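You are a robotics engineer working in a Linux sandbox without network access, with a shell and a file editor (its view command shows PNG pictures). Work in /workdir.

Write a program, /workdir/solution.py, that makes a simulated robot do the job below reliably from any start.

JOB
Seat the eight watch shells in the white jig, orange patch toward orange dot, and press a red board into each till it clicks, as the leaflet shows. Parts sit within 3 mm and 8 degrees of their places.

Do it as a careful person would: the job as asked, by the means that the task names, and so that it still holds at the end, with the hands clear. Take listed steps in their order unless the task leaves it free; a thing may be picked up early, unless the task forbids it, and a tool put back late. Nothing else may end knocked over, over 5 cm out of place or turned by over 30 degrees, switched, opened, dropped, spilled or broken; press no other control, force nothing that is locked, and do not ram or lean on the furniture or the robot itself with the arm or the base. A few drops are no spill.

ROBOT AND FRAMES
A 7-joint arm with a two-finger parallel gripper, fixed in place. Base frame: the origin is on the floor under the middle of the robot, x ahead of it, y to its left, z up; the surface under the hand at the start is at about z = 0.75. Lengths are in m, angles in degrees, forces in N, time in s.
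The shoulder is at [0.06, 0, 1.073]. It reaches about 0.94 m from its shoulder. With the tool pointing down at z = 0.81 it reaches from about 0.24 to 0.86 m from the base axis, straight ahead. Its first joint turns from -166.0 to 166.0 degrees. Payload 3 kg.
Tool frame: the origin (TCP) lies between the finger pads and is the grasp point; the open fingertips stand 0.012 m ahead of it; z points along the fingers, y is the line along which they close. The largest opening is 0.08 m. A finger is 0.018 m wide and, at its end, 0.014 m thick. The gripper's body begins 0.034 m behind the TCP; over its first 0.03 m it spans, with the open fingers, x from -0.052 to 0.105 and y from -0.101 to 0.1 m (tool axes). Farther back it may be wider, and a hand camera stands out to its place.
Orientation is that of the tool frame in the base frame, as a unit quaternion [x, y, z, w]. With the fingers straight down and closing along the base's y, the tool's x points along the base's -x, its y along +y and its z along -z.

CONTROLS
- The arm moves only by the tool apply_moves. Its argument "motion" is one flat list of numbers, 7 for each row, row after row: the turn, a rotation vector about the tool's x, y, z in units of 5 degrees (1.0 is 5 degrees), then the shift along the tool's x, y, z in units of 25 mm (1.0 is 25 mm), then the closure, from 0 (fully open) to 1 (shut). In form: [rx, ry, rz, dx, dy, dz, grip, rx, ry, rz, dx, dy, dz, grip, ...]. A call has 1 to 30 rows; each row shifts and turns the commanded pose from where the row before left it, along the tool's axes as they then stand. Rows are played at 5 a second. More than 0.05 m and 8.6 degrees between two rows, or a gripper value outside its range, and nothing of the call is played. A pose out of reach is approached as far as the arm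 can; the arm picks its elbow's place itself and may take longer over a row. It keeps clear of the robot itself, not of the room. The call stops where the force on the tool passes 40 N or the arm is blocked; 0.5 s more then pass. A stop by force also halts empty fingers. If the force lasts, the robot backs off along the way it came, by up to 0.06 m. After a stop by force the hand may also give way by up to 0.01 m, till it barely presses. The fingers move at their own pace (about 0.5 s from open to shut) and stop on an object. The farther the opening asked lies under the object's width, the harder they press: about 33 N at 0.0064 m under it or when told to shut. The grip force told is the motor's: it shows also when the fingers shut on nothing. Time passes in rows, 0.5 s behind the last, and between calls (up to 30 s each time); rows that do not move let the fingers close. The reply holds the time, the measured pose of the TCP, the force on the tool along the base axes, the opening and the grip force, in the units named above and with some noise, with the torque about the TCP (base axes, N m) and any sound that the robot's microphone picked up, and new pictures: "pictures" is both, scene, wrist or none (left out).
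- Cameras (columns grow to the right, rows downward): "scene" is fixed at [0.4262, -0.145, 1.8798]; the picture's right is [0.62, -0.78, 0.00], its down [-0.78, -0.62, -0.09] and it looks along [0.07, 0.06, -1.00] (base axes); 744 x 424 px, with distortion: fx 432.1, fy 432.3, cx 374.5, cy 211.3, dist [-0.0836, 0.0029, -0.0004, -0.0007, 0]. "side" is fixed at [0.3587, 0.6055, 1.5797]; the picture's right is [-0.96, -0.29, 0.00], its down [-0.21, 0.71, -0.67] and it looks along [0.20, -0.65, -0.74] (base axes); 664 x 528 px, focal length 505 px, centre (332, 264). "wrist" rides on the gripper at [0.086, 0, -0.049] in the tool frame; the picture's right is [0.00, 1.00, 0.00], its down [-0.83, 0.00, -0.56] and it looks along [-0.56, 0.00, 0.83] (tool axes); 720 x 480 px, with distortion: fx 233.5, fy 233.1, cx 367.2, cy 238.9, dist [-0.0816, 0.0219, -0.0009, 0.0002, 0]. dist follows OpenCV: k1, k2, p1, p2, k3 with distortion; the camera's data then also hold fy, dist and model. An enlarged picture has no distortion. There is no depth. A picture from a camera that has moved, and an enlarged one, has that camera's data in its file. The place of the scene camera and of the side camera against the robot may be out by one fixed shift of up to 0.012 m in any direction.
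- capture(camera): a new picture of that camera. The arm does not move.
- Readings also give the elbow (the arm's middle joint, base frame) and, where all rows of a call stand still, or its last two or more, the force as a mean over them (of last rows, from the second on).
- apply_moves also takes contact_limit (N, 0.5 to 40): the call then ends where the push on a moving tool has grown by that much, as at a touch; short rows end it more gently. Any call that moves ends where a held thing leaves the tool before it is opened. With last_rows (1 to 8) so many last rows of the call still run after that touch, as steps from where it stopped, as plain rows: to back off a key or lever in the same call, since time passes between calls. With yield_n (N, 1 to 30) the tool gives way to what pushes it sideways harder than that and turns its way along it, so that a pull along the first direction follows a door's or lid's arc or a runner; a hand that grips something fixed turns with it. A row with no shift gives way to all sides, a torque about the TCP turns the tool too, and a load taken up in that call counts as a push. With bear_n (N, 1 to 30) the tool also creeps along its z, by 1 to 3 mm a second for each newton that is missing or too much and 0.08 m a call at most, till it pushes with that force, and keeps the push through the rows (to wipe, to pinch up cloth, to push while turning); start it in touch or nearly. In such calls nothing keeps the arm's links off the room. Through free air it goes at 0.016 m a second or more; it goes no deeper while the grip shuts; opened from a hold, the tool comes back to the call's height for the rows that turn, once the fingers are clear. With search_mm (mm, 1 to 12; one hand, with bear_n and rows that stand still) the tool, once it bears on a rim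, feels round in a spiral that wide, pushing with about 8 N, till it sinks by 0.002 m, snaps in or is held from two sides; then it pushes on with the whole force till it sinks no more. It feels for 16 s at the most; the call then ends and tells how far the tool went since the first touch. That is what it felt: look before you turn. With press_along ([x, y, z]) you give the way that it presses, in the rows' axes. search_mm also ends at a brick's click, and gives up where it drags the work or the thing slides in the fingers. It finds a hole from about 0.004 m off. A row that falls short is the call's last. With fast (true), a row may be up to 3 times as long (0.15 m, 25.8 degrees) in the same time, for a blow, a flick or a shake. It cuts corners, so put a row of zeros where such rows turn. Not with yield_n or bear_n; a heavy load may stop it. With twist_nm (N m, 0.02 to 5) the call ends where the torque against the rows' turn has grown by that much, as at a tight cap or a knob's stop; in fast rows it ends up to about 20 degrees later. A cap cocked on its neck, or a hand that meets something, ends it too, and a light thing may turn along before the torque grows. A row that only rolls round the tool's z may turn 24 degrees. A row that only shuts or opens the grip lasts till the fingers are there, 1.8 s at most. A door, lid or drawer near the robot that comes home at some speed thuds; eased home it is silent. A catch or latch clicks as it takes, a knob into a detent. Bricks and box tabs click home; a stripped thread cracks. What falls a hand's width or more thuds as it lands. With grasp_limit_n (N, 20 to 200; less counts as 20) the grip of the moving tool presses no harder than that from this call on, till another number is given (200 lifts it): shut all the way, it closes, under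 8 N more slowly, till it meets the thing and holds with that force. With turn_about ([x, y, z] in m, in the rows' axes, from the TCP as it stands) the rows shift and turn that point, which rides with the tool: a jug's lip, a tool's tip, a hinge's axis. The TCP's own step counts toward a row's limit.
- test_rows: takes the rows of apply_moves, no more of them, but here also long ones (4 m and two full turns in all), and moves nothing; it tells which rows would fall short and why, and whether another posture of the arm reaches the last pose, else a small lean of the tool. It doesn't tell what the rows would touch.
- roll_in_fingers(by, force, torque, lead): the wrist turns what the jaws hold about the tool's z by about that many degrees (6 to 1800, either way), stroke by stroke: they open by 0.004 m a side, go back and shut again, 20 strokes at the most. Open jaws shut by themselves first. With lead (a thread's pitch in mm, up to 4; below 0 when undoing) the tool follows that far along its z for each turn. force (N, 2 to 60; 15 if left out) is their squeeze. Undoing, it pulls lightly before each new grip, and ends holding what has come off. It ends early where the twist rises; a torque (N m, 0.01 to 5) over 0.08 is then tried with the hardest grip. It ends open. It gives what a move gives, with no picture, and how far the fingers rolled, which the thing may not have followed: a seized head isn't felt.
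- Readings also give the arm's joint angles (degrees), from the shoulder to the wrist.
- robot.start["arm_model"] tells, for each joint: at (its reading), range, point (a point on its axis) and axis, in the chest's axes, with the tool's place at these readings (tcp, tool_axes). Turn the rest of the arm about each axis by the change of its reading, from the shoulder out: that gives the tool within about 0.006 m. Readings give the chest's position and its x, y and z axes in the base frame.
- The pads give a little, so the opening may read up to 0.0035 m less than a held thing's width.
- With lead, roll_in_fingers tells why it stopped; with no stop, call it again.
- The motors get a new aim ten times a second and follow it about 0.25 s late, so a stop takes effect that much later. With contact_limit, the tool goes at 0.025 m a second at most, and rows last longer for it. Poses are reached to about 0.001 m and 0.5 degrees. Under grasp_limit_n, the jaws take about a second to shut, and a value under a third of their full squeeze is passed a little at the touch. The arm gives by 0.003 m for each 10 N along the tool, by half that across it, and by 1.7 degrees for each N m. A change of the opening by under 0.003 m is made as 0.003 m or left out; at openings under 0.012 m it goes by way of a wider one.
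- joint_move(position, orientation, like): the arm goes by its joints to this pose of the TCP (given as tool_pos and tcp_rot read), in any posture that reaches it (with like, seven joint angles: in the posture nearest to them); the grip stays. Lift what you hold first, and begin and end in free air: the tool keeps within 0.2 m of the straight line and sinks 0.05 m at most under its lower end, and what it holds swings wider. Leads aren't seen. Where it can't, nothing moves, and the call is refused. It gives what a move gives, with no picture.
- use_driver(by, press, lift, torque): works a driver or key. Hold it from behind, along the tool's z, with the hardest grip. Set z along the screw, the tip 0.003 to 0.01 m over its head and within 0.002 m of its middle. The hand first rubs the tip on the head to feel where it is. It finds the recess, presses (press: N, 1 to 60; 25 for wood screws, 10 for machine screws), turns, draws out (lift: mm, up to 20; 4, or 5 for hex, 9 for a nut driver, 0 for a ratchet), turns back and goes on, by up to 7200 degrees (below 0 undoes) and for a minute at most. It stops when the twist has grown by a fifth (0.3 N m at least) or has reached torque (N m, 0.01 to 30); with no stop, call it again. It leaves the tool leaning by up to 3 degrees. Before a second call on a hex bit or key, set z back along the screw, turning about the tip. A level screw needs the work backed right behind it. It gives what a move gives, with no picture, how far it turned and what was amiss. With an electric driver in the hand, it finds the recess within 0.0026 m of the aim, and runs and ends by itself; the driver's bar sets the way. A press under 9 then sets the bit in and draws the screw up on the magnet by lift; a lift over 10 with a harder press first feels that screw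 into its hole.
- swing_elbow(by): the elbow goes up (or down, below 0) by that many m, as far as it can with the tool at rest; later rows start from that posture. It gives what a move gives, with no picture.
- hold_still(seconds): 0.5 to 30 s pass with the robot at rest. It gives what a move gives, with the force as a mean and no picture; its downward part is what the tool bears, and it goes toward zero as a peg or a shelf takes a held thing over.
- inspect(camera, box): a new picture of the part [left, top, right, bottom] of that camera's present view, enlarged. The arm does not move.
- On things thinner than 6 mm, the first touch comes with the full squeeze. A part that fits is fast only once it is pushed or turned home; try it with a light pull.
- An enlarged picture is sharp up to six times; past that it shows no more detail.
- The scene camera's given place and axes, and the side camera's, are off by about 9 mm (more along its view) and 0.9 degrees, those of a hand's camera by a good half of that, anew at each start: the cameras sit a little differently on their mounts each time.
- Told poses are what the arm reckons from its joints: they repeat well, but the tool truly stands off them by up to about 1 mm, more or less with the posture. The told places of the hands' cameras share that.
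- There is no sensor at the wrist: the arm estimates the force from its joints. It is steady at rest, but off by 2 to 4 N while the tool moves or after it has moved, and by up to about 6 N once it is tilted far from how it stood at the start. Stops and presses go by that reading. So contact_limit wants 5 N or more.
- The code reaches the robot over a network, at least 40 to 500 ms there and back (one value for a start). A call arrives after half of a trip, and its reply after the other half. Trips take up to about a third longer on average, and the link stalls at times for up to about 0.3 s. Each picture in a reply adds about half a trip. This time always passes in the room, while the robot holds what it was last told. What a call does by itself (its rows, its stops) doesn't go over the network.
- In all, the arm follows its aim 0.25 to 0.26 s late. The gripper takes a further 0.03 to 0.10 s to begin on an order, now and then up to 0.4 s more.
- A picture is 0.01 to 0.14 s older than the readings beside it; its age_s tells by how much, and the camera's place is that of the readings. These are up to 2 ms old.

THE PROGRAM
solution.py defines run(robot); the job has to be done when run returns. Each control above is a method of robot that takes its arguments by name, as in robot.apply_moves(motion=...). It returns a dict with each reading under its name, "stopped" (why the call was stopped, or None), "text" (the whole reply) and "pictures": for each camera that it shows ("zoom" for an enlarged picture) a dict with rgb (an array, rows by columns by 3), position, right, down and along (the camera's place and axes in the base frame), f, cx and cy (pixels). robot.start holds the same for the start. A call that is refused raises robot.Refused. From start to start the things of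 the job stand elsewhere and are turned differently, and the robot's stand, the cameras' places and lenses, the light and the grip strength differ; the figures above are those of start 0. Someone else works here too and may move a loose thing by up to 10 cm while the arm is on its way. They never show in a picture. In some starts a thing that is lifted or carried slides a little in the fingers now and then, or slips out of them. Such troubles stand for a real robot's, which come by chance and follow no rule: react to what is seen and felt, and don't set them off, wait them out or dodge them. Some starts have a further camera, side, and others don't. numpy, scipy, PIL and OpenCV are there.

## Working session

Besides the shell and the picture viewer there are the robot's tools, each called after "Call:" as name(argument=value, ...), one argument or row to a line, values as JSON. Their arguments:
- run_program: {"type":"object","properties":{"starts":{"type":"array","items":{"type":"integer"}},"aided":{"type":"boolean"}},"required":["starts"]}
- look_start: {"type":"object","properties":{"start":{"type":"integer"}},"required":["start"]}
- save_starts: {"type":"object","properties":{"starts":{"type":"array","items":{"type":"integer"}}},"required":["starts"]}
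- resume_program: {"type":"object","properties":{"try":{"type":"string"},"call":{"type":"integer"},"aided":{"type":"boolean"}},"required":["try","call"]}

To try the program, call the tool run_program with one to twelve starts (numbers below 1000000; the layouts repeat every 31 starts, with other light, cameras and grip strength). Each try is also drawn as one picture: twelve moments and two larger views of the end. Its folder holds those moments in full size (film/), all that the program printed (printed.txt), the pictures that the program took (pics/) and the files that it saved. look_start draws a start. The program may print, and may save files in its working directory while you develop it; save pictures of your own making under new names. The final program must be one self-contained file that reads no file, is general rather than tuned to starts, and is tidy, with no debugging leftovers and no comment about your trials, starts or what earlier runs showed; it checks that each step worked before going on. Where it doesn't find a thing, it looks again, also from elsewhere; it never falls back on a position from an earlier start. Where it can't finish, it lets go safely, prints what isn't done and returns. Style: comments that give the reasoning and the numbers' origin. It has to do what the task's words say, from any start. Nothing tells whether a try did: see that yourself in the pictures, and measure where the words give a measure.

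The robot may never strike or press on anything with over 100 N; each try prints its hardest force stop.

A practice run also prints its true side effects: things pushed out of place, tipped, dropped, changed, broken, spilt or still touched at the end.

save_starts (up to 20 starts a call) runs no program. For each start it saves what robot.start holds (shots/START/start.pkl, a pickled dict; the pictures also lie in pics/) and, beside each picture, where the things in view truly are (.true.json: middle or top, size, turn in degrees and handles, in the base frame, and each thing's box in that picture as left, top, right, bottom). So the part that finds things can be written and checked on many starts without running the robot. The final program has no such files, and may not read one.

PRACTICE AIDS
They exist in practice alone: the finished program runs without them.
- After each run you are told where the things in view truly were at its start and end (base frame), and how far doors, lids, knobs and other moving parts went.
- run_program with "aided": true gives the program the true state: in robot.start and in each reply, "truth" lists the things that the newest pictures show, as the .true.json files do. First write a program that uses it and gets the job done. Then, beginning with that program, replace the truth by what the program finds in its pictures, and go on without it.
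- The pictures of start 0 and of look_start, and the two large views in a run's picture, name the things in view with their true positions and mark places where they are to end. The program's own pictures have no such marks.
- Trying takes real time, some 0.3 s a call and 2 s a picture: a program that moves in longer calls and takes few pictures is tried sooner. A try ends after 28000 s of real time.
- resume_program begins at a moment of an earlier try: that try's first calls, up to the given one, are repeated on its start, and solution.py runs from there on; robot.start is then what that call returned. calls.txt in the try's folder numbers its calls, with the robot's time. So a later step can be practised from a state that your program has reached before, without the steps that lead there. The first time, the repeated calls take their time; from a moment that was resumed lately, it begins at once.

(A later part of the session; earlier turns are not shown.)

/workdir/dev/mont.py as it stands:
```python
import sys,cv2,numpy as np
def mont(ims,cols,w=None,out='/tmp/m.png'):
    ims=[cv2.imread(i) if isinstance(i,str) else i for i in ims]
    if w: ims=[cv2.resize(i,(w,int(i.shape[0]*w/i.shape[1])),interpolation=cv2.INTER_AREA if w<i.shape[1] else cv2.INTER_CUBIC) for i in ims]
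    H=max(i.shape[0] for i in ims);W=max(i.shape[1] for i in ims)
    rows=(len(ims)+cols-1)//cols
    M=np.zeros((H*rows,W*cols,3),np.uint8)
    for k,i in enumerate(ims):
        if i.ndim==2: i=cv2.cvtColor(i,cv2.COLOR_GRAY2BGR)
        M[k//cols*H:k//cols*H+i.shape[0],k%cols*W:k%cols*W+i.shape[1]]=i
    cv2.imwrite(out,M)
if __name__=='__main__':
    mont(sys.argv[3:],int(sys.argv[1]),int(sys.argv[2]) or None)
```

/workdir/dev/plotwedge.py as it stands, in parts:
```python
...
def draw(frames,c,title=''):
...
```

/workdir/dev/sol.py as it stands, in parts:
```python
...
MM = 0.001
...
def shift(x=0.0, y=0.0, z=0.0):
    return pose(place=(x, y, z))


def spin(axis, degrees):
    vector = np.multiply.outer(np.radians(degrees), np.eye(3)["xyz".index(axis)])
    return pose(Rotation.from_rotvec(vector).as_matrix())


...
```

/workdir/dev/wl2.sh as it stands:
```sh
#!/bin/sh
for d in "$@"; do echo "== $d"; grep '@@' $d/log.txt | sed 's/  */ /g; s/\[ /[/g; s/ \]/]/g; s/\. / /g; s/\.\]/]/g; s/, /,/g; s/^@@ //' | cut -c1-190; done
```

Call:
run_program(
  starts=[12,43,74,105],
)

```text
start 12: the program ran to its end; ended at 325 s after 219 calls; force stops 0; side effects: none; picture: runs/063_start12/film.png
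truly, at the start (base frame, m): bare watch shell middle [0.454, 0.31, 0.759], turned -86.0 degrees; bare watch shell middle [0.449, 0.236, 0.759], turned -93.0 degrees; bare watch shell middle [0.51, 0.306, 0.759], turned 76.0 degrees; bare watch shell middle [0.505, 0.232, 0.759], turned -96.0 degrees; bare watch shell middle [0.566, 0.303, 0.759], turned -104.0 degrees; bare watch shell middle [0.561, 0.229, 0.759], turned 90.0 degrees; bare watch shell middle [0.622, 0.299, 0.759], turned -95.0 degrees; bare watch shell middle [0.617, 0.226, 0.759], turned -84.0 degrees; red watch board middle [0.482, -0.362, 0.761], turned -91.0 degrees; red watch board middle [0.586, -0.11, 0.773], turned -169.0 degrees; red watch board middle [0.45, -0.058, 0.761], turned -41.0 degrees; red watch board middle [0.739, -0.496, 0.761], turned 3.0 degrees; red watch board middle [0.639, -0.499, 0.762], turned -23.0 degrees; red watch board middle [0.854, -0.324, 0.761], turned -171.0 degrees; red watch board middle [0.828, -0.389, 0.761], turned 75.0 degrees; red watch board middle [0.696, -0.337, 0.773], turned 123.0 degrees
truly, at the end (base frame, m): bare watch shell middle [0.454, 0.31, 0.759], turned -86.0 degrees; bare watch shell middle [0.449, 0.236, 0.759], turned -93.0 degrees; bare watch shell middle [0.51, 0.306, 0.759], turned 76.0 degrees; bare watch shell middle [0.505, 0.232, 0.759], turned -96.0 degrees; bare watch shell middle [0.566, 0.303, 0.759], turned -104.0 degrees; bare watch shell middle [0.561, 0.229, 0.759], turned 90.0 degrees; bare watch shell middle [0.622, 0.299, 0.759], turned -95.0 degrees; bare watch shell middle [0.617, 0.226, 0.759], turned -84.0 degrees; red watch board middle [0.482, -0.362, 0.761], turned -91.0 degrees; red watch board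 middle [0.554, -0.1, 0.773], turned 95.0 degrees; red watch board middle [0.45, -0.058, 0.761], turned -41.0 degrees; red watch board middle [0.739, -0.496, 0.761], turned 3.0 degrees; red watch board middle [0.639, -0.499, 0.762], turned -23.0 degrees; red watch board middle [0.854, -0.324, 0.761], turned -171.0 degrees; red watch board middle [0.828, -0.389, 0.761], turned 75.0 degrees; red watch board middle [0.696, -0.337, 0.773], turned 123.0 degrees
real 264 cpu 12 troubles 0

start 43: the program ran to its end; ended at 360 s after 231 calls; force stops 0; side effects: none; picture: runs/063_start43/film.png
truly, at the start (base frame, m): bare watch shell middle [0.454, 0.31, 0.759], turned -86.0 degrees; bare watch shell middle [0.449, 0.236, 0.759], turned -93.0 degrees; bare watch shell middle [0.51, 0.306, 0.759], turned 76.0 degrees; bare watch shell middle [0.505, 0.232, 0.759], turned -96.0 degrees; bare watch shell middle [0.566, 0.303, 0.759], turned -104.0 degrees; bare watch shell middle [0.561, 0.229, 0.759], turned 90.0 degrees; bare watch shell middle [0.622, 0.299, 0.759], turned -95.0 degrees; bare watch shell middle [0.617, 0.226, 0.759], turned -84.0 degrees; red watch board middle [0.482, -0.362, 0.761], turned -91.0 degrees; red watch board middle [0.586, -0.11, 0.773], turned -169.0 degrees; red watch board middle [0.45, -0.058, 0.761], turned -41.0 degrees; red watch board middle [0.739, -0.496, 0.761], turned 3.0 degrees; red watch board middle [0.639, -0.499, 0.762], turned -23.0 degrees; red watch board middle [0.854, -0.324, 0.761], turned -171.0 degrees; red watch board middle [0.828, -0.389, 0.761], turned 75.0 degrees; red watch board middle [0.696, -0.337, 0.773], turned 123.0 degrees
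truly, at the end (base frame, m): bare watch shell middle [0.454, 0.31, 0.759], turned -86.0 degrees; bare watch shell middle [0.449, 0.236, 0.759], turned -93.0 degrees; bare watch shell middle [0.51, 0.306, 0.759], turned 76.0 degrees; bare watch shell middle [0.505, 0.232, 0.759], turned -96.0 degrees; bare watch shell middle [0.566, 0.303, 0.759], turned -104.0 degrees; bare watch shell middle [0.561, 0.229, 0.759], turned 90.0 degrees; bare watch shell middle [0.622, 0.299, 0.759], turned -95.0 degrees; bare watch shell middle [0.617, 0.226, 0.759], turned -84.0 degrees; red watch board middle [0.482, -0.362, 0.761], turned -91.0 degrees; red watch board middle [0.554, -0.1, 0.773], turned 97.0 degrees; red watch board middle [0.45, -0.058, 0.761], turned -41.0 degrees; red watch board middle [0.739, -0.496, 0.761], turned 3.0 degrees; red watch board middle [0.639, -0.499, 0.762], turned -23.0 degrees; red watch board middle [0.854, -0.324, 0.761], turned -171.0 degrees; red watch board middle [0.828, -0.389, 0.761], turned 75.0 degrees; red watch board middle [0.696, -0.337, 0.773], turned 123.0 degrees
real 298 cpu 12 troubles 0

start 74: the program ran to its end; ended at 398 s after 264 calls; force stops 0; side effects: none; picture: runs/063_start74/film.png
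truly, at the start (base frame, m): bare watch shell middle [0.454, 0.31, 0.759], turned -86.0 degrees; bare watch shell middle [0.449, 0.236, 0.759], turned -93.0 degrees; bare watch shell middle [0.51, 0.306, 0.759], turned 76.0 degrees; bare watch shell middle [0.505, 0.232, 0.759], turned -96.0 degrees; bare watch shell middle [0.566, 0.303, 0.759], turned -104.0 degrees; bare watch shell middle [0.561, 0.229, 0.759], turned 90.0 degrees; bare watch shell middle [0.622, 0.299, 0.759], turned -95.0 degrees; bare watch shell middle [0.617, 0.226, 0.759], turned -84.0 degrees; red watch board middle [0.482, -0.362, 0.761], turned -91.0 degrees; red watch board middle [0.586, -0.11, 0.773], turned -169.0 degrees; red watch board middle [0.45, -0.058, 0.761], turned -41.0 degrees; red watch board middle [0.739, -0.496, 0.761], turned 3.0 degrees; red watch board middle [0.639, -0.499, 0.762], turned -23.0 degrees; red watch board middle [0.854, -0.324, 0.761], turned -171.0 degrees; red watch board middle [0.828, -0.389, 0.761], turned 75.0 degrees; red watch board middle [0.696, -0.337, 0.773], turned 123.0 degrees
truly, at the end (base frame, m): bare watch shell middle [0.454, 0.31, 0.759], turned -86.0 degrees; bare watch shell middle [0.449, 0.236, 0.759], turned -93.0 degrees; bare watch shell middle [0.51, 0.306, 0.759], turned 76.0 degrees; bare watch shell middle [0.505, 0.232, 0.759], turned -96.0 degrees; bare watch shell middle [0.566, 0.303, 0.759], turned -104.0 degrees; bare watch shell middle [0.561, 0.229, 0.759], turned 90.0 degrees; bare watch shell middle [0.622, 0.299, 0.759], turned -95.0 degrees; bare watch shell middle [0.617, 0.226, 0.759], turned -84.0 degrees; red watch board middle [0.482, -0.362, 0.761], turned -91.0 degrees; red watch board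 middle [0.566, -0.106, 0.773], turned 139.0 degrees; red watch board middle [0.45, -0.058, 0.761], turned -41.0 degrees; red watch board middle [0.739, -0.496, 0.761], turned 3.0 degrees; red watch board middle [0.639, -0.499, 0.762], turned -23.0 degrees; red watch board middle [0.854, -0.324, 0.761], turned -171.0 degrees; red watch board middle [0.828, -0.389, 0.761], turned 75.0 degrees; red watch board middle [0.696, -0.337, 0.773], turned 123.0 degrees
real 319 cpu 15 troubles 0

start 105: the program ran to its end; ended at 443 s after 321 calls; force stops 0; side effects: none; picture: runs/063_start105/film.png
truly, at the start (base frame, m): bare watch shell middle [0.454, 0.31, 0.759], turned -86.0 degrees; bare watch shell middle [0.449, 0.236, 0.759], turned -93.0 degrees; bare watch shell middle [0.51, 0.306, 0.759], turned 76.0 degrees; bare watch shell middle [0.505, 0.232, 0.759], turned -96.0 degrees; bare watch shell middle [0.566, 0.303, 0.759], turned -104.0 degrees; bare watch shell middle [0.561, 0.229, 0.759], turned 90.0 degrees; bare watch shell middle [0.622, 0.299, 0.759], turned -95.0 degrees; bare watch shell middle [0.617, 0.226, 0.759], turned -84.0 degrees; red watch board middle [0.482, -0.362, 0.761], turned -91.0 degrees; red watch board middle [0.586, -0.11, 0.773], turned -169.0 degrees; red watch board middle [0.45, -0.058, 0.761], turned -41.0 degrees; red watch board middle [0.739, -0.496, 0.761], turned 3.0 degrees; red watch board middle [0.639, -0.499, 0.762], turned -23.0 degrees; red watch board middle [0.854, -0.324, 0.761], turned -171.0 degrees; red watch board middle [0.828, -0.389, 0.761], turned 75.0 degrees; red watch board middle [0.696, -0.337, 0.773], turned 123.0 degrees
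truly, at the end (base frame, m): bare watch shell middle [0.454, 0.31, 0.759], turned -86.0 degrees; bare watch shell middle [0.449, 0.236, 0.759], turned -93.0 degrees; bare watch shell middle [0.51, 0.306, 0.759], turned 76.0 degrees; bare watch shell middle [0.505, 0.232, 0.759], turned -96.0 degrees; bare watch shell middle [0.566, 0.303, 0.759], turned -104.0 degrees; bare watch shell middle [0.561, 0.229, 0.759], turned 90.0 degrees; bare watch shell middle [0.622, 0.299, 0.759], turned -95.0 degrees; bare watch shell middle [0.617, 0.226, 0.759], turned -84.0 degrees; red watch board middle [0.482, -0.362, 0.761], turned -91.0 degrees; red watch board middle [0.566, -0.106, 0.773], turned 139.0 degrees; red watch board middle [0.45, -0.058, 0.761], turned -41.0 degrees; red watch board middle [0.739, -0.496, 0.761], turned 3.0 degrees; red watch board middle [0.639, -0.499, 0.762], turned -23.0 degrees; red watch board middle [0.854, -0.324, 0.761], turned -171.0 degrees; red watch board middle [0.828, -0.389, 0.761], turned 75.0 degrees; red watch board middle [0.696, -0.337, 0.773], turned 123.0 degrees
real 361 cpu 21 troubles 0
```

```bash
cd /workdir && dev/wl2.sh runs/063_start* | awk '/==|left|FREE|Trouble/ || NR%3==0'
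```

```text
== runs/063_start105
56 #31 start [69 -14.7 -0.4] yaw -79.1 n [3.2 0.8] motor [48.5 -23.7 3.8] under 1.3 2.3 F [1 3 -0] M [0.07 0.2 -0.09] w 2.6 h [-1 9] 
75 #46 (0,-25,0)(0,0,-4.6) [69 -18.7 -0.3] yaw -93.7 n [2.9 -0.7] motor [46.9 -22.3 3.8] under 2.6 -0.1 F [2 -23 -0] M [-0.13 0.29 0] w 2.6 h [-1 9] 
94 #61 (0,-25,0)(0,0,3.0) [69 -21 -0.6] yaw -94.0 n [2.8 -0.5] motor [46.9 -24.5 3.5] under 2.6 0.0 F [0 -23 -1] M [0.02 0.01 0.32] w 3.0 h [-1 10] 
114 #76 (0,-25,0)(0,0,2.9) [69.1 -23.8 -0.9] yaw -93.4 n [2.8 -0.6] motor [47 -27.5 3.1] under 2.3 0.2 F [0 -24 0] M [-0.06 -0.11 0.32] w 3.0 h [-2 10] 
134 #91 (0,-25,0)(0,0,2.2) [69.2 -27.3 -1] yaw -93.2 n [2.6 -0.3] motor [47.1 -31.1 3] under 2.2 0.4 F [0 -23 0] M [0.03 0.03 0.24] w 3.0 h [-2 10] 
154 #106 (0,-25,0)(0,0,1.6) [69 -31.5 -0.8] yaw -93.0 n [2.7 -0] motor [47 -35.4 3.3] under 2.3 0.2 F [0 -24 -0] M [0.01 0.01 0.2] w 3.0 h [-2 10] 
174 #121 (0,-25,0)(0,0,1.8) [68.7 -36.2 -0.1] yaw -93.1 n [2.8 0.7] motor [46.6 -39.9 4] under 2.7 -0.1 F [0 -23 -0] M [0 -0.02 0.19] w 3.0 h [-1 9] 
194 #136 (0,-25,0)(0,0,1.5) [68.7 -39.9 -0.2] yaw -93.1 n [2.6 0.7] motor [46.6 -43.7 3.8] under 2.6 -0.1 F [2 -23 -1] M [0.07 -0.04 0.21] w 3.0 h [-1 9] 
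214 #151 (0,-25,0)(0,0,1.5) [68.8 -43.2 -0.3] yaw -93.9 n [2.8 0.9] motor [46.7 -46.7 3.9] under 2.4 0.1 F [1 -25 -1] M [0.05 -0.04 0.32] w 3.0 h [-1 10] 
234 #166 (-14,-20,0)(0,0,-6) [68.8 -44.9 -0.3] yaw -99.8 n [3.1 -0.2] motor [46.5 -46.1 3.9] under 3.1 1.0 F [-11 -19 -1] M [-0.08 0.32 -0.14] w 3.0 h [-1 10] 
255 #181 (-14,-20,0)(0,0,-6) [69.1 -47.7 -0.5] yaw -115.3 n [3.2 -2] motor [47.3 -42.9 3.9] under 4.1 3.0 F [-12 -20 0] M [-0.29 0.2 -0.14] w 3.0 h [-2 10] 
275 #196 (-14,-20,0)(0,0,-6) [69.9 -47.8 -0.5] yaw -126.9 n [2.6 -3.3] motor [49.5 -38.8 3.9] under 5.0 4.5 F [-12 -22 -1] M [0.01 0.29 -0.18] w 3.0 h [-2 10] 
295 #211 (-14,-20,0)(0,0,-6) [70.1 -46.6 -0.6] yaw -133.5 n [2.3 -3.2] motor [50.9 -35.3 3.8] under 6.6 4.8 F [-15 -21 -0] M [-0.25 0.16 -0.3] w 3.3 h [-2 11] 
315 #226 (-14,-20,0)(0,0,-6) [69.8 -45.1 -0.2] yaw -133.9 n [2.6 -3.1] motor [50.7 -33.7 4.3] under 7.5 4.5 F [-13 -21 0] M [-0.22 0.23 -0.27] w 3.7 h [-2 11] 
335 #241 (-14,-20,0)(0,0,-6) [69.9 -44 -0.4] yaw -133.3 n [2.7 -3.1] motor [50.6 -32.8 4.1] under 7.6 4.6 F [-13 -19 0] M [-0.22 0.15 -0.32] w 3.7 h [-2 11] 
356 #256 (-14,-20,0)(0,0,-6) [70.2 -43.6 -0.4] yaw -132.6 n [2.7 -3.3] motor [50.8 -32.6 4.1] under 7.3 4.9 F [-13 -21 0] M [-0.21 0.09 -0.36] w 3.7 h [-2 11] 
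376 #271 (-14,-20,0)(0,0,-6) [70.2 -43.5 -0.4] yaw -132.7 n [2.7 -2.9] motor [50.8 -32.5 4.1] under 7.3 4.9 F [-15 -20 0] M [-0.15 0.11 -0.33] w 3.7 h [-2 11] 
396 #286 (-14,-20,0)(0,0,-6) [70.1 -43.8 -0.3] yaw -132.4 n [2.6 -3.2] motor [50.6 -32.8 4.3] under 7.4 4.8 F [-14 -20 0] M [-0.14 0.1 -0.32] w 3.7 h [-2 11] 
416 #301 (-14,-20,0)(0,0,-6) [69.9 -43.5 -0.3] yaw -132.2 n [2.6 -3.3] motor [50.5 -32.7 4.2] under 7.5 4.6 F [-14 -19 0] M [-0.18 0.03 -0.32] w 3.7 h [-2 11] 
436 #316 (0,0,0)(0,0,0) [70.2 -43 -0.4] yaw -131.1 n [2.3 -3] motor [50.5 -32.5 3.9] under 7.2 4.9 F [-3 -1 -1] M [0.11 -0.03 -0.17] w 2.6 h [-2 12] 
left [70.3 -42.8 -0.1] yaw -130.9 tilt 4.5
== runs/063_start12
grip 29.1
79 #45 (0,-32,0)(0,0,-5.0) [68.9 -17.5 -0.5] yaw -88.1 n [3.1 -0.5] motor [47.3 -23.3 3.7] under 1.7 0.0 F [3 -30 1] M [-0.04 0.07 0.31] w 2.7 h [-2 10] 
100 #60 (0,-32,0)(0,0,1.5) [69.1 -21.7 -0.6] yaw -93.1 n [2.8 -0.5] motor [47 -25.5 3.5] under 2.3 0.1 F [0 -30 -0] M [0 -0.13 0.45] w 2.9 h [-2 10] 
121 #75 (0,-32,0)(0,0,1.8) [69.1 -25.7 -1.2] yaw -93.1 n [2.6 -0.2] motor [47.1 -29.5 2.8] under 2.2 0.3 F [1 -31 0] M [-0.06 -0.21 0.52] w 2.9 h [-2 11] 
142 #90 (0,-32,0)(0,0,1.2) [69 -31.2 -0.6] yaw -92.7 n [2.6 0.3] motor [47 -35.2 3.4] under 2.3 0.2 F [-2 -30 -0] M [-0.04 -0.35 0.45] w 2.9 h [-2 10] 
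164 #105 (0,-32,0)(0,0,1.0) [69.1 -37 -0.8] yaw -92.9 n [2.8 0.4] motor [47.1 -40.9 3.3] under 2.2 0.3 F [-0 -28 -0] M [-0.13 -0.19 0.45] w 2.7 h [-2 10] 
185 #120 (0,-32,0)(0,0,-3) [69 -42 -0.5] yaw -99.9 n [3.3 -0.6] motor [46.7 -43.2 3.8] under 3.3 1.3 F [-0 -29 0] M [-0.22 -0.11 0.08] w 2.7 h [-2 10] 
207 #135 (0,-32,0)(0,0,-3) [69.1 -46.3 -0.7] yaw -106.8 n [3.2 -1.3] motor [46.8 -44.8 3.6] under 3.5 2.2 F [1 -31 1] M [-0.19 -0.16 0.08] w 2.7 h [-2 10] 
228 #150 (0,-32,0)(0,0,-3) [68.9 -49.3 -0.3] yaw -111.7 n [3.1 -1.6] motor [46.8 -45.9 4] under 3.2 2.5 F [-1 -33 -0] M [-0.22 -0.01 -0.06] w 2.7 h [-2 10] 
250 #165 (-20,-25,0)(0,0,-6) [68.2 -53.7 -0.3] yaw -121.7 n [2.9 -1.7] motor [47.1 -46.5 4] under 3.2 2.6 F [-17 -24 -1] M [-0.4 0.17 0.1] w 2.7 h [-2 11] 
271 #180 (-20,-25,0)(0,0,-6) [66.7 -56.8 -0.3] yaw -137.1 n [2.2 -2.8] motor [48.2 -44.2 4] under 3.6 1.6 F [-18 -26 0] M [-0.26 0.12 -0.07] w 2.7 h [-2 11] 
291 #195 (-20,-25,0)(0,0,-6) [64.8 -59.2 -0.7] yaw -151.6 n [0.9 -3.6] motor [50 -42.4 3.6] under 3.9 -1.2 F [-19 -27 -1] M [-0.33 0.19 -0.01] w 2.7 h [-2 11] 
312 #210 (-20,-25,0)(0,0,-6) [62.7 -61.9 -0.4] yaw -167.7 n [-1.3 -3.9] motor [53 -41.8 3.8] under 3.9 -4.1 F [-19 -25 0] M [-0.26 0.28 0] w 2.4 h [-0 13] 
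Trouble the board slipped out of the fingers
== runs/063_start43
72 #37 (0,-32,0)(0,0,-5.0) [68.7 -15.5 -0.5] yaw -83.9 n [2.7 0] motor [47.6 -22.9 3.5] under 1.7 0.9 F [3 -16 4] M [-0.17 0.39 0.02] w 2.9 h [-4 9] 
94 #52 (0,-32,0)(0,0,3.3) [68.8 -20.2 -0.6] yaw -94.7 n [2.8 0.1] motor [46.7 -23.3 3.5] under 3.0 -0.1 F [0 -31 1] M [-0.21 0.15 0.36] w 3.2 h [-4 9] 
116 #67 (0,-32,0)(0,0,3.7) [68.7 -24.6 -0.1] yaw -94.2 n [2.9 0.8] motor [46.5 -27.9 4] under 3.0 -0.0 F [0 -32 -1] M [-0.26 0.03 0.25] w 3.2 h [-4 9] 
139 #82 (0,-32,0)(0,0,3.0) [68.9 -29.6 -0.7] yaw -93.7 n [3 0.4] motor [46.8 -33.2 3.5] under 2.6 0.2 F [-1 -31 2] M [-0.34 0.08 0.35] w 2.9 h [-5 9] 
161 #97 (0,-32,0)(0,0,2.5) [68.8 -35.7 -0.4] yaw -93.8 n [2.9 1.1] motor [46.7 -39.1 3.8] under 2.7 0.1 F [1 -31 0] M [-0.42 -0.11 0.36] w 2.9 h [-4 9] 
184 #112 (0,-32,0)(0,0,2.9) [68.7 -42 0] yaw -93.6 n [3.1 1.4] motor [46.6 -45.5 4.3] under 2.5 -0.0 F [0 -29 1] M [-0.24 0.03 0.3] w 2.9 h [-4 9] 
206 #127 (0,-32,0)(0,0,5.0) [68.9 -44.2 -0.2] yaw -96.2 n [2.5 1.7] motor [46.6 -46.7 3.8] under 2.6 0.6 F [1 -32 -0] M [-0.06 -0.05 0.51] w 3.5 h [-4 9] 
228 #142 (0,-32,0)(0,0,5.0) [68.9 -46 -0.5] yaw -96.8 n [2.7 1.8] motor [46.6 -48.2 3.7] under 2.5 0.7 F [-1 -30 7] M [-0.05 0.15 0.27] w 2.9 h [-5 10] 
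250 #157 (0,-32,0)(0,0,-6) [68.9 -51 -0.4] yaw -108.5 n [3.4 -1] motor [46.6 -48.9 4] under 2.6 2.1 F [1 -30 -1] M [-0.13 0.16 -0.22] w 2.9 h [-5 10] 
272 #172 (0,-32,0)(0,0,-6) [68.2 -54.6 -0] yaw -118.6 n [3.4 -0.6] motor [46.7 -48.5 4.3] under 2.6 2.4 F [-1 -32 2] M [-0.2 0.21 -0.24] w 2.9 h [-4 10] 
294 #187 (-20,-25,0)(0,0,-6) [67.5 -56.9 -0.4] yaw -130.9 n [3 -2] motor [47.9 -46.4 4] under 2.7 1.9 F [-18 -24 -1] M [-0.13 0.35 0.05] w 2.6 h [-5 11] 
315 #202 (-20,-25,0)(0,0,-6) [65.8 -58.6 -0.5] yaw -146.0 n [2 -2.9] motor [49.5 -43.4 3.9] under 3.7 -0.1 F [-18 -26 1] M [-0.14 0.12 -0.14] w 2.6 h [-5 11] 
337 #217 (-20,-25,0)(0,0,-6) [63.9 -60.5 -0.2] yaw -162.2 n [-0.6 -4] motor [52.4 -41.3 4] under 4.2 -2.8 F [-19 -26 1] M [0.18 0.18 -0.17] w 2.9 h [-5 12] 
Trouble the board slipped out of the fingers
== runs/063_start74
66 #34 start [68.9 -14.6 -0.6] yaw -79.1 n [3.3 1] motor [48.4 -23.6 3.8] under 1.3 2.2 F [1 5 -5] M [-0.09 0.09 -0.16] w 2.5 h [-3 10] 
87 #49 (-12,-28,0)(0,0,-4) [68.9 -18.8 -0.7] yaw -95.0 n [2.8 -0.5] motor [46.7 -22 3.4] under 2.9 -0.1 F [-9 -27 -1] M [-0.23 0.25 -0.05] w 2.8 h [-3 10] 
108 #64 (-12,-28,0)(0,0,-4) [69.1 -21.6 -0.7] yaw -97.1 n [2.9 -0.3] motor [46.9 -23.8 3.4] under 3.2 0.5 F [-12 -29 0] M [-0.25 0.2 -0.56] w 3.1 h [-3 10] 
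130 #79 (-12,-28,0)(0,0,-4) [69.2 -24 -0.2] yaw -97.1 n [2.9 0.2] motor [46.9 -26.3 3.9] under 3.2 0.9 F [-12 -28 0] M [-0.16 0.25 -0.55] w 3.1 h [-3 9] 
151 #94 (-12,-28,0)(0,0,-4) [69.2 -26.9 -0.8] yaw -96.8 n [3 -0.1] motor [47 -29.2 3.3] under 3.0 1.0 F [-11 -26 0] M [-0.11 0.24 -0.74] w 3.1 h [-4 10] 
173 #109 (-12,-28,0)(0,0,-4) [69.2 -30.2 -0.6] yaw -96.8 n [3.2 0.3] motor [47 -32.6 3.7] under 3.0 1.1 F [-12 -25 -0] M [-0.12 0.36 -0.73] w 3.1 h [-4 10] 
195 #124 (-12,-28,0)(0,0,-4) [69.1 -33.8 -0.5] yaw -101.1 n [3.5 -0.5] motor [46.8 -34.5 3.9] under 4.2 1.5 F [-10 -25 -2] M [0.08 0.39 -0.2] w 2.5 h [-4 10] 
216 #139 (-12,-28,0)(0,0,-4) [69 -36.9 -0.3] yaw -113.4 n [3.5 -1.7] motor [47.1 -32.9 4.2] under 6.5 2.7 F [-10 -28 -1] M [-0.01 0.31 -0.36] w 2.5 h [-4 10] 
237 #154 (-12,-28,0)(0,0,-4) [69.5 -38.8 -0.7] yaw -120.2 n [3.3 -2] motor [48.2 -32.2 3.8] under 6.9 3.8 F [-11 -27 0] M [-0.21 0.16 -0.44] w 2.8 h [-4 11] 
259 #169 (-12,-28,0)(0,0,-4) [70.4 -40.8 -0.9] yaw -125.4 n [3.1 -2.8] motor [49.8 -32.3 3.7] under 6.6 4.9 F [-10 -28 -1] M [-0.05 0.03 -0.45] w 2.8 h [-5 11] 
281 #184 (-12,-28,0)(0,0,-4) [70 -42.4 -0.4] yaw -129.7 n [3 -2.7] motor [50.1 -32.4 4.1] under 7.3 4.7 F [-11 -27 1] M [-0.06 0.11 -0.37] w 2.8 h [-4 11] 
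303 #199 (-12,-28,0)(0,0,-4) [70.1 -43.3 -0.6] yaw -131.3 n [2.7 -3.3] motor [50.4 -32.8 4] under 7.3 4.8 F [-12 -30 1] M [-0.04 0.23 -0.55] w 2.8 h [-4 11] 
325 #214 (-12,-28,0)(0,0,-4) [70.3 -43.4 -0.3] yaw -132.0 n [2.9 -3.2] motor [50.8 -32.6 4.3] under 7.1 5.0 F [-13 -29 0] M [-0.09 0.2 -0.48] w 3.1 h [-4 11] 
347 #229 (-12,-28,0)(0,0,-4) [70.3 -43.2 -0.5] yaw -132.2 n [3 -3.1] motor [50.8 -32.3 4.1] under 7.2 5.0 F [-12 -28 0] M [0.01 0.23 -0.52] w 3.1 h [-4 11] 
369 #244 (-12,-28,0)(0,0,-4) [70.1 -43.3 -0.3] yaw -132.1 n [3 -3.3] motor [50.6 -32.5 4.4] under 7.3 4.8 F [-12 -27 -1] M [-0.03 0.15 -0.54] w 3.1 h [-4 11] 
391 #259 (0,0,0)(0,0,0) [70.2 -43.1 -0.6] yaw -131.3 n [2.8 -2.9] motor [50.6 -32.5 3.9] under 7.2 4.9 F [-0 -3 -1] M [0.05 0 -0.29] w 2.5 h [-4 11] 
left [70.1 -43.1 -0.4] yaw -131.1 tilt 4.3
```

```bash
cd /workdir && for s in 12 43; do dev/wl2.sh runs/063_start$s | tail -7; tail -7 runs/063_start$s/readings.txt | cut -c1-220; done; cat > /tmp/pw.py <<'E'
import sys; sys.path.insert(0,'/workdir/dev')
from plotwedge import *
F=lambda x,y,a: shift(x*MM,y*MM)@spin('z',a)
ims=[draw([F(68.9,-46,-96.8),F(68.2,-54.6,-118.6),F(65.8,-58.6,-146),F(62.7,-61.9,-167.7)],(0.065,-0.055))]
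for s in (12,43):
  zs=sorted(glob.glob('runs/063_start%d/pics/*_zoom.png'%s),key=lambda p:int(p.split('/')[-1].split('_')[0]))
  ims+=[cv2.resize(cv2.imread(zs[i]),(900,600))[:,150:750] for i in ((-6,-2,-1) if s==12 else (-2,-1))]
mont(ims,3,600)
E
python3 /tmp/pw.py
```

```text
284 #190 (-20,-25,0)(0,0,-6) [65.6 -58.5 -0.6] yaw -146.2 n [1.4 -3.3] motor [49.3 -43.3 3.7] under 3.8 -0.1 F [-18 -27 1] M [-0.16 0.08 -0.06] w 2.7 h [-2 11] 
291 #195 (-20,-25,0)(0,0,-6) [64.8 -59.2 -0.7] yaw -151.6 n [0.9 -3.6] motor [50 -42.4 3.6] under 3.9 -1.2 F [-19 -27 -1] M [-0.33 0.19 -0.01] w 2.7 h [-2 11] 
298 #200 (-20,-25,0)(0,0,-6) [64.2 -60.1 -0.3] yaw -157.6 n [-0.6 -3.7] motor [51.1 -41.9 3.7] under 3.9 -2.5 F [-18 -27 -2] M [-0.08 0.02 -0.09] w 2.7 h [-1 11] 
305 #205 (-20,-25,0)(0,0,-6) [63.4 -61.1 -0.5] yaw -162.6 n [-1 -3.8] motor [52 -41.8 3.6] under 3.9 -3.3 F [-18 -25 -1] M [-0.3 0.11 0.02] w 2.6 h [-1 12] 
312 #210 (-20,-25,0)(0,0,-6) [62.7 -61.9 -0.4] yaw -167.7 n [-1.3 -3.9] motor [53 -41.8 3.8] under 3.9 -4.1 F [-19 -25 0] M [-0.26 0.28 0] w 2.4 h [-0 13] 
319 #215 (-20,-25,0)(0,0,-6) [62 -62.3 -0.4] yaw -172.1 n [-1.9 -4.1] motor [53.8 -41.5 3.8] under 4.2 -4.8 F [-19 -24 0] M [-0.29 0.09 0.09] w 2.3 h [5 17] 
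Trouble the board slipped out of the fingers
213 apply_moves 5 [0.5316, -0.0805, 0.7892] [0.964, 0.129, 0.2, 0.122] [23.6, -20.1, 1.2] 0.0023 29.0 [31.9, 32.3, -30.0, 129.4, 144.3, 1.8, 29.8] None
214 apply_moves 5 [0.5308, -0.0804, 0.7895] [0.964, 0.127, 0.2, 0.123] [23.6, -19.3, -0.5] 0.0023 28.7 [31.9, 32.2, -30.0, 129.5, 144.3, 1.7, 29.9] None
215 inspect 0 None None None None None None None
216 apply_moves 5 [0.5298, -0.0797, 0.7899] [0.967, 0.091, 0.198, 0.131] [24.2, -20.6, -0.2] 0.0024 29.1 [35.9, 33.9, -32.8, 129.3, 144.0, 0.9, 36.5] None
217 apply_moves 5 [0.53, -0.0795, 0.7899] [0.967, 0.091, 0.199, 0.131] [24.3, -20.1, 0.1] 0.0024 28.8 [35.9, 33.9, -32.8, 129.3, 144.0, 0.9, 36.5] None
218 apply_moves 5 [0.5301, -0.0794, 0.79] [0.967, 0.09, 0.198, 0.131] [24.2, -19.7, 0.2] 0.0023 29.3 [35.9, 33.9, -32.8, 129.3, 144.1, 1.0, 36.6] None
219 apply_moves 5 [0.5224, -0.0729, 0.7876] [0.969, 0.091, 0.192, 0.127] [-0.2, -1.1, -2.4] 0.0 22.5 [36.0, 33.4, -32.1, 130.2, 144.2, 0.6, 36.7] stopped in row 4: the held thing left the tool; the commanded pose is now 
315 #202 (-20,-25,0)(0,0,-6) [65.8 -58.6 -0.5] yaw -146.0 n [2 -2.9] motor [49.5 -43.4 3.9] under 3.7 -0.1 F [-18 -26 1] M [-0.14 0.12 -0.14] w 2.6 h [-5 11] 
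322 #207 (-20,-25,0)(0,0,-6) [65.2 -58.8 -0.4] yaw -151.2 n [1.2 -3.3] motor [50.2 -42.2 3.9] under 3.9 -0.8 F [-19 -27 0] M [0.02 0.21 -0.2] w 2.6 h [-5 11] 
330 #212 (-20,-25,0)(0,0,-6) [64.5 -59.4 -0] yaw -156.8 n [-0.4 -4.2] motor [51.2 -41.4 4.2] under 4.5 -1.9 F [-18 -26 1] M [0.08 0.29 -0.12] w 2.9 h [-5 12] 
337 #217 (-20,-25,0)(0,0,-6) [63.9 -60.5 -0.2] yaw -162.2 n [-0.6 -4] motor [52.4 -41.3 4] under 4.2 -2.8 F [-19 -26 1] M [0.18 0.18 -0.17] w 2.9 h [-5 12] 
344 #222 (-20,-25,0)(0,0,-6) [62.8 -61.3 -0] yaw -167.3 n [-1.1 -3.9] motor [53 -41.2 4.2] under 4.4 -4.0 F [-21 -27 2] M [0.16 0.05 -0.23] w 2.9 h [-4 13] 
351 #227 (-20,-25,0)(0,0,-6) [62 -61.7 0.3] yaw -171.7 n [-1.3 -4.1] motor [53.8 -40.9 4.6] under 4.6 -4.7 F [-19 -23 1] M [-0.08 0.07 -0.05] w 2.3 h [-1 17] 
Trouble the board slipped out of the fingers
225 apply_moves 5 [0.5325, -0.0802, 0.7898] [0.915, 0.143, 0.364, 0.102] [24.8, -18.7, 1.3] 0.0026 27.6 [36.9, 29.0, -39.9, 140.8, 163.8, 29.4, 7.7] None
226 apply_moves 5 [0.532, -0.08, 0.7901] [0.915, 0.142, 0.363, 0.102] [23.1, -19.1, -1.4] 0.0023 26.7 [36.9, 28.9, -39.9, 140.8, 163.8, 29.1, 7.7] None
227 inspect 0 None None None None None None None
228 apply_moves 5 [0.5213, -0.0737, 0.7884] [0.924, 0.105, 0.351, 0.109] [-0.3, -1.4, 1.6] 0.0 21.0 [52.7, 36.1, -50.6, 142.0, 163.6, 28.5, 22.5] stopped in row 5: the held thing left the tool; the commanded pose is now 
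229 apply_moves 5 [0.5192, -0.0724, 0.7871] [0.924, 0.107, 0.349, 0.114] [-0.5, -0.3, 0.4] 0.0 20.9 [54.7, 37.5, -51.6, 142.3, 164.2, 28.6, 23.5] None
230 apply_moves 5 [0.5178, -0.0707, 0.7871] [0.924, 0.107, 0.349, 0.114] [-0.1, -0.6, -0.1] 0.0 21.4 [55.9, 38.0, -52.3, 142.6, 164.1, 28.8, 24.5] None
231 apply_moves 5 [0.5159, -0.0699, 0.7872] [0.924, 0.107, 0.349, 0.114] [-1.4, -0.5, 1.2] 0.0 21.3 [56.9, 38.2, -52.8, 143.0, 164.1, 29.0, 25.0] None
```

View /tmp/m.png

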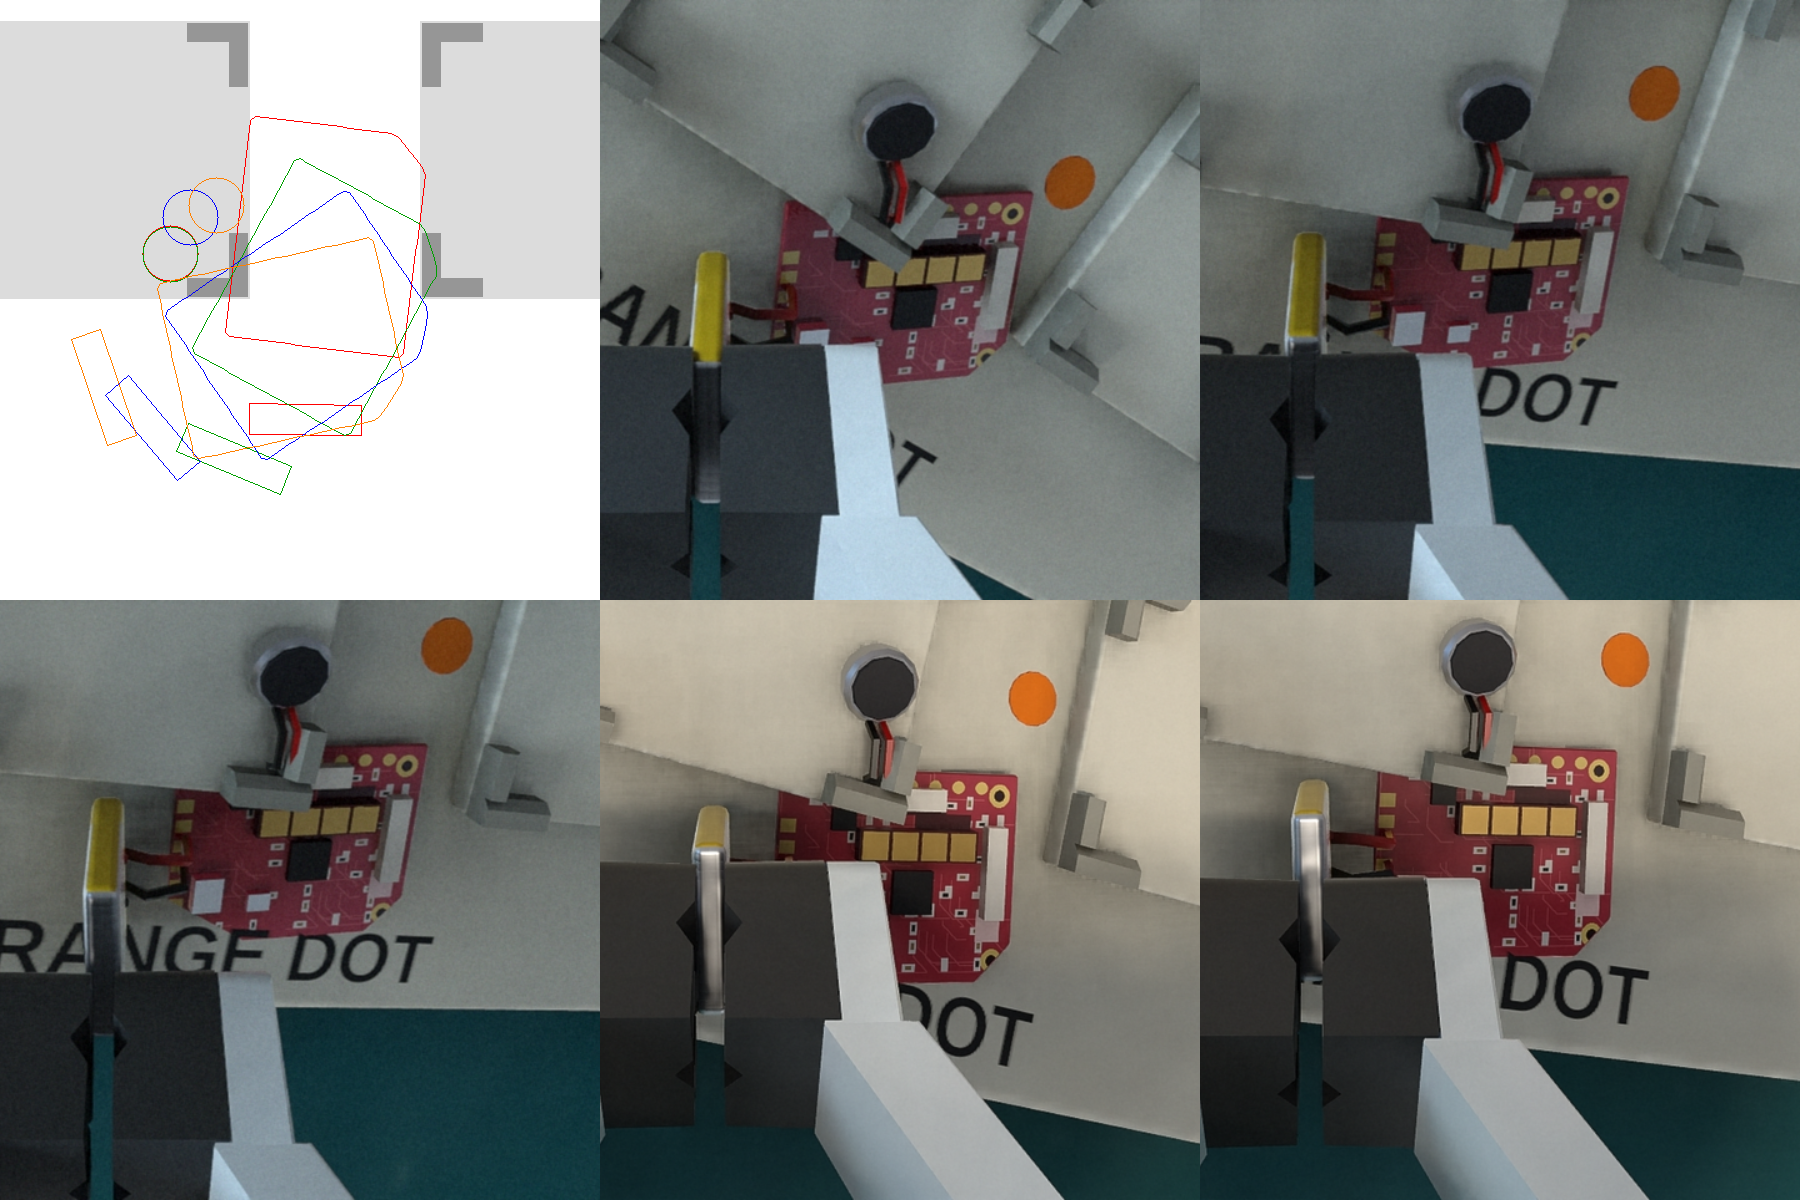

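```bash
cd /workdir && ls && cat mk.sh && wc -l src/*.py && cat dev/t15p.py && cat dev/t15.py
```

```text
dev
mk.sh
pics
runs
shots
solution.py
src
src_011
src_027
src_033
src_038
src_042
src_046
src_058
src_059
start0
#!/bin/sh
# mk.sh [extra files]: builds solution.py
cd /workdir; cat src/a_vision.py src/b_arm.py src/c_place.py src/d_job.py > dev/sol.py; cat dev/sol.py "$@" > solution.py; python3 -m py_compile solution.py && wc -l dev/sol.py; rm -rf __pycache__
  472 src/a_vision.py
  270 src/b_arm.py
  414 src/c_place.py
  580 src/d_job.py
 1736 total
def _yaw(a): return lambda L: heading(L[:3, 0]) < a or heading(L[:3, 0]) > 0
def _y(y): return lambda L: L[1, 3] < y * MM
_out = lambda L: inside_floors(carry(L, SKIRT)).max() < -MM
PLANS = [
 [((0,-32,0),(0,0,5),16,-92,_y(-36)), ((0,-32,0),(0,0,-3),12,None,_my(-47)), ((-20,-25,0),(0,0,-6),20,None,_out)],
 [((0,-32,0),(0,0,5),26,-92,_my(-47)), ((0,-32,0),(0,0,-6),12,None,_yaw(-120)), ((-20,-25,0),(0,0,-6),20,None,_out)],
 [((-12,-28,0),(0,0,-4),44,None,_out)],
 [((0,-25,0),(0,0,5),26,-92,_my(-47)), ((-14,-20,0),(0,0,-6),30,None,_out)],
]


# ---- practice: the wedged board
def _run(robot):
    job = Job(robot); job.find_jig(); arm = job.arm; R = job.jig[:3, :3]
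    part = job.note(BOARD, job.look_at(BOARD, carry(job.jig, [(0.069, -0.015, 0.001)])[0]))
    job.grasp(part, 0)
    def where(tag):
        ok = job.check_load(); L = inv(job.jig) @ arm.tool @ job.load.pose
        sk = carry(L, SKIRT); ins = inside_floors(sk)
        print('@@', '%.0f #%d' % (arm.reading['time_s'], _N[0]), tag, (L[:3,3]*1000).round(1), 'yaw %.1f' % heading(L[:3,0]), 'n', (L[:2,2]*57).round(1), 'motor', (carry(L, [BOARD.motor])[0]*1000).round(1),
              'under %.1f %.1f' % (ins[sk[:,0] < 0.07].max()*1000, ins[sk[:,0] > 0.07].max()*1000),
              'F', (-np.array(arm.reading['ft_force']) @ R).round(0), 'M', (-np.array(arm.reading['moment']) @ R).round(2), 'w %.1f' % (arm.opening*1000), 'h', ((job.load.pose @ shift(*BOARD.grip_at))[[0,2],3]*1000).round(0), '' if ok else 'UNSEEN')
        return L
    arm.open(0, force=200); print('@@ grip', arm.reading['gripper_force'])
    S = [where('start')]; held = job.load.pose
    def go(f, lead0=(0,0,0), n=1, yaw=None, until=lambda L: False):
        for _ in range(n):
            lead = lead0 if yaw is None else (*lead0[:2], round(float(np.clip(1.5 * (yaw - heading(S[0][:3,0])), -abs(lead0[2]), abs(lead0[2]))), 1))
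            turned = R @ Rotation.from_rotvec(lead, degrees=True).as_matrix() @ (S[0] @ inv(held))[:3,:3]
            for i in range(4):
                lack = (R @ np.array(f, float) + arm.reading['ft_force']) / 4 * MM
                goal = pose(turned, arm.aim[:3, 3] + lack / max(1, norm(lack) / (2.5 * MM)))
                arm.follow(line(arm.aim, goal, MM, least=5), pressing=True)
            S[0] = where('%s%s' % (f, lead))
            if until(S[0]): break
    k = int(np.argmin([norm(np.array(robot.start['tool_pos'][:2]) - p) for p in ((0.3923, -0.1102), (0.3801, -0.0668), (0.4797, 0.2245), (0.486, -0.068), (0.4348, 0.2152), (0.3402, -0.3457), (0.4127, -0.2548), (0.4012, -0.2727))]))
    try:
        for a in PLANS[k]: go(*a)
        go((0,0,0))
        if _out(S[0]):
            job.pick([job.leave()]); print('@@ FREE')
        else:
            print('@@ left', _p(inv(job.jig) @ job.leave().pose))
    except Trouble as t:
        print('@@ Trouble', t)
def _my(y): return lambda L: carry(L, [BOARD.motor])[0, 1] < y * MM
_up = lambda L: tilt(L) > 5
```

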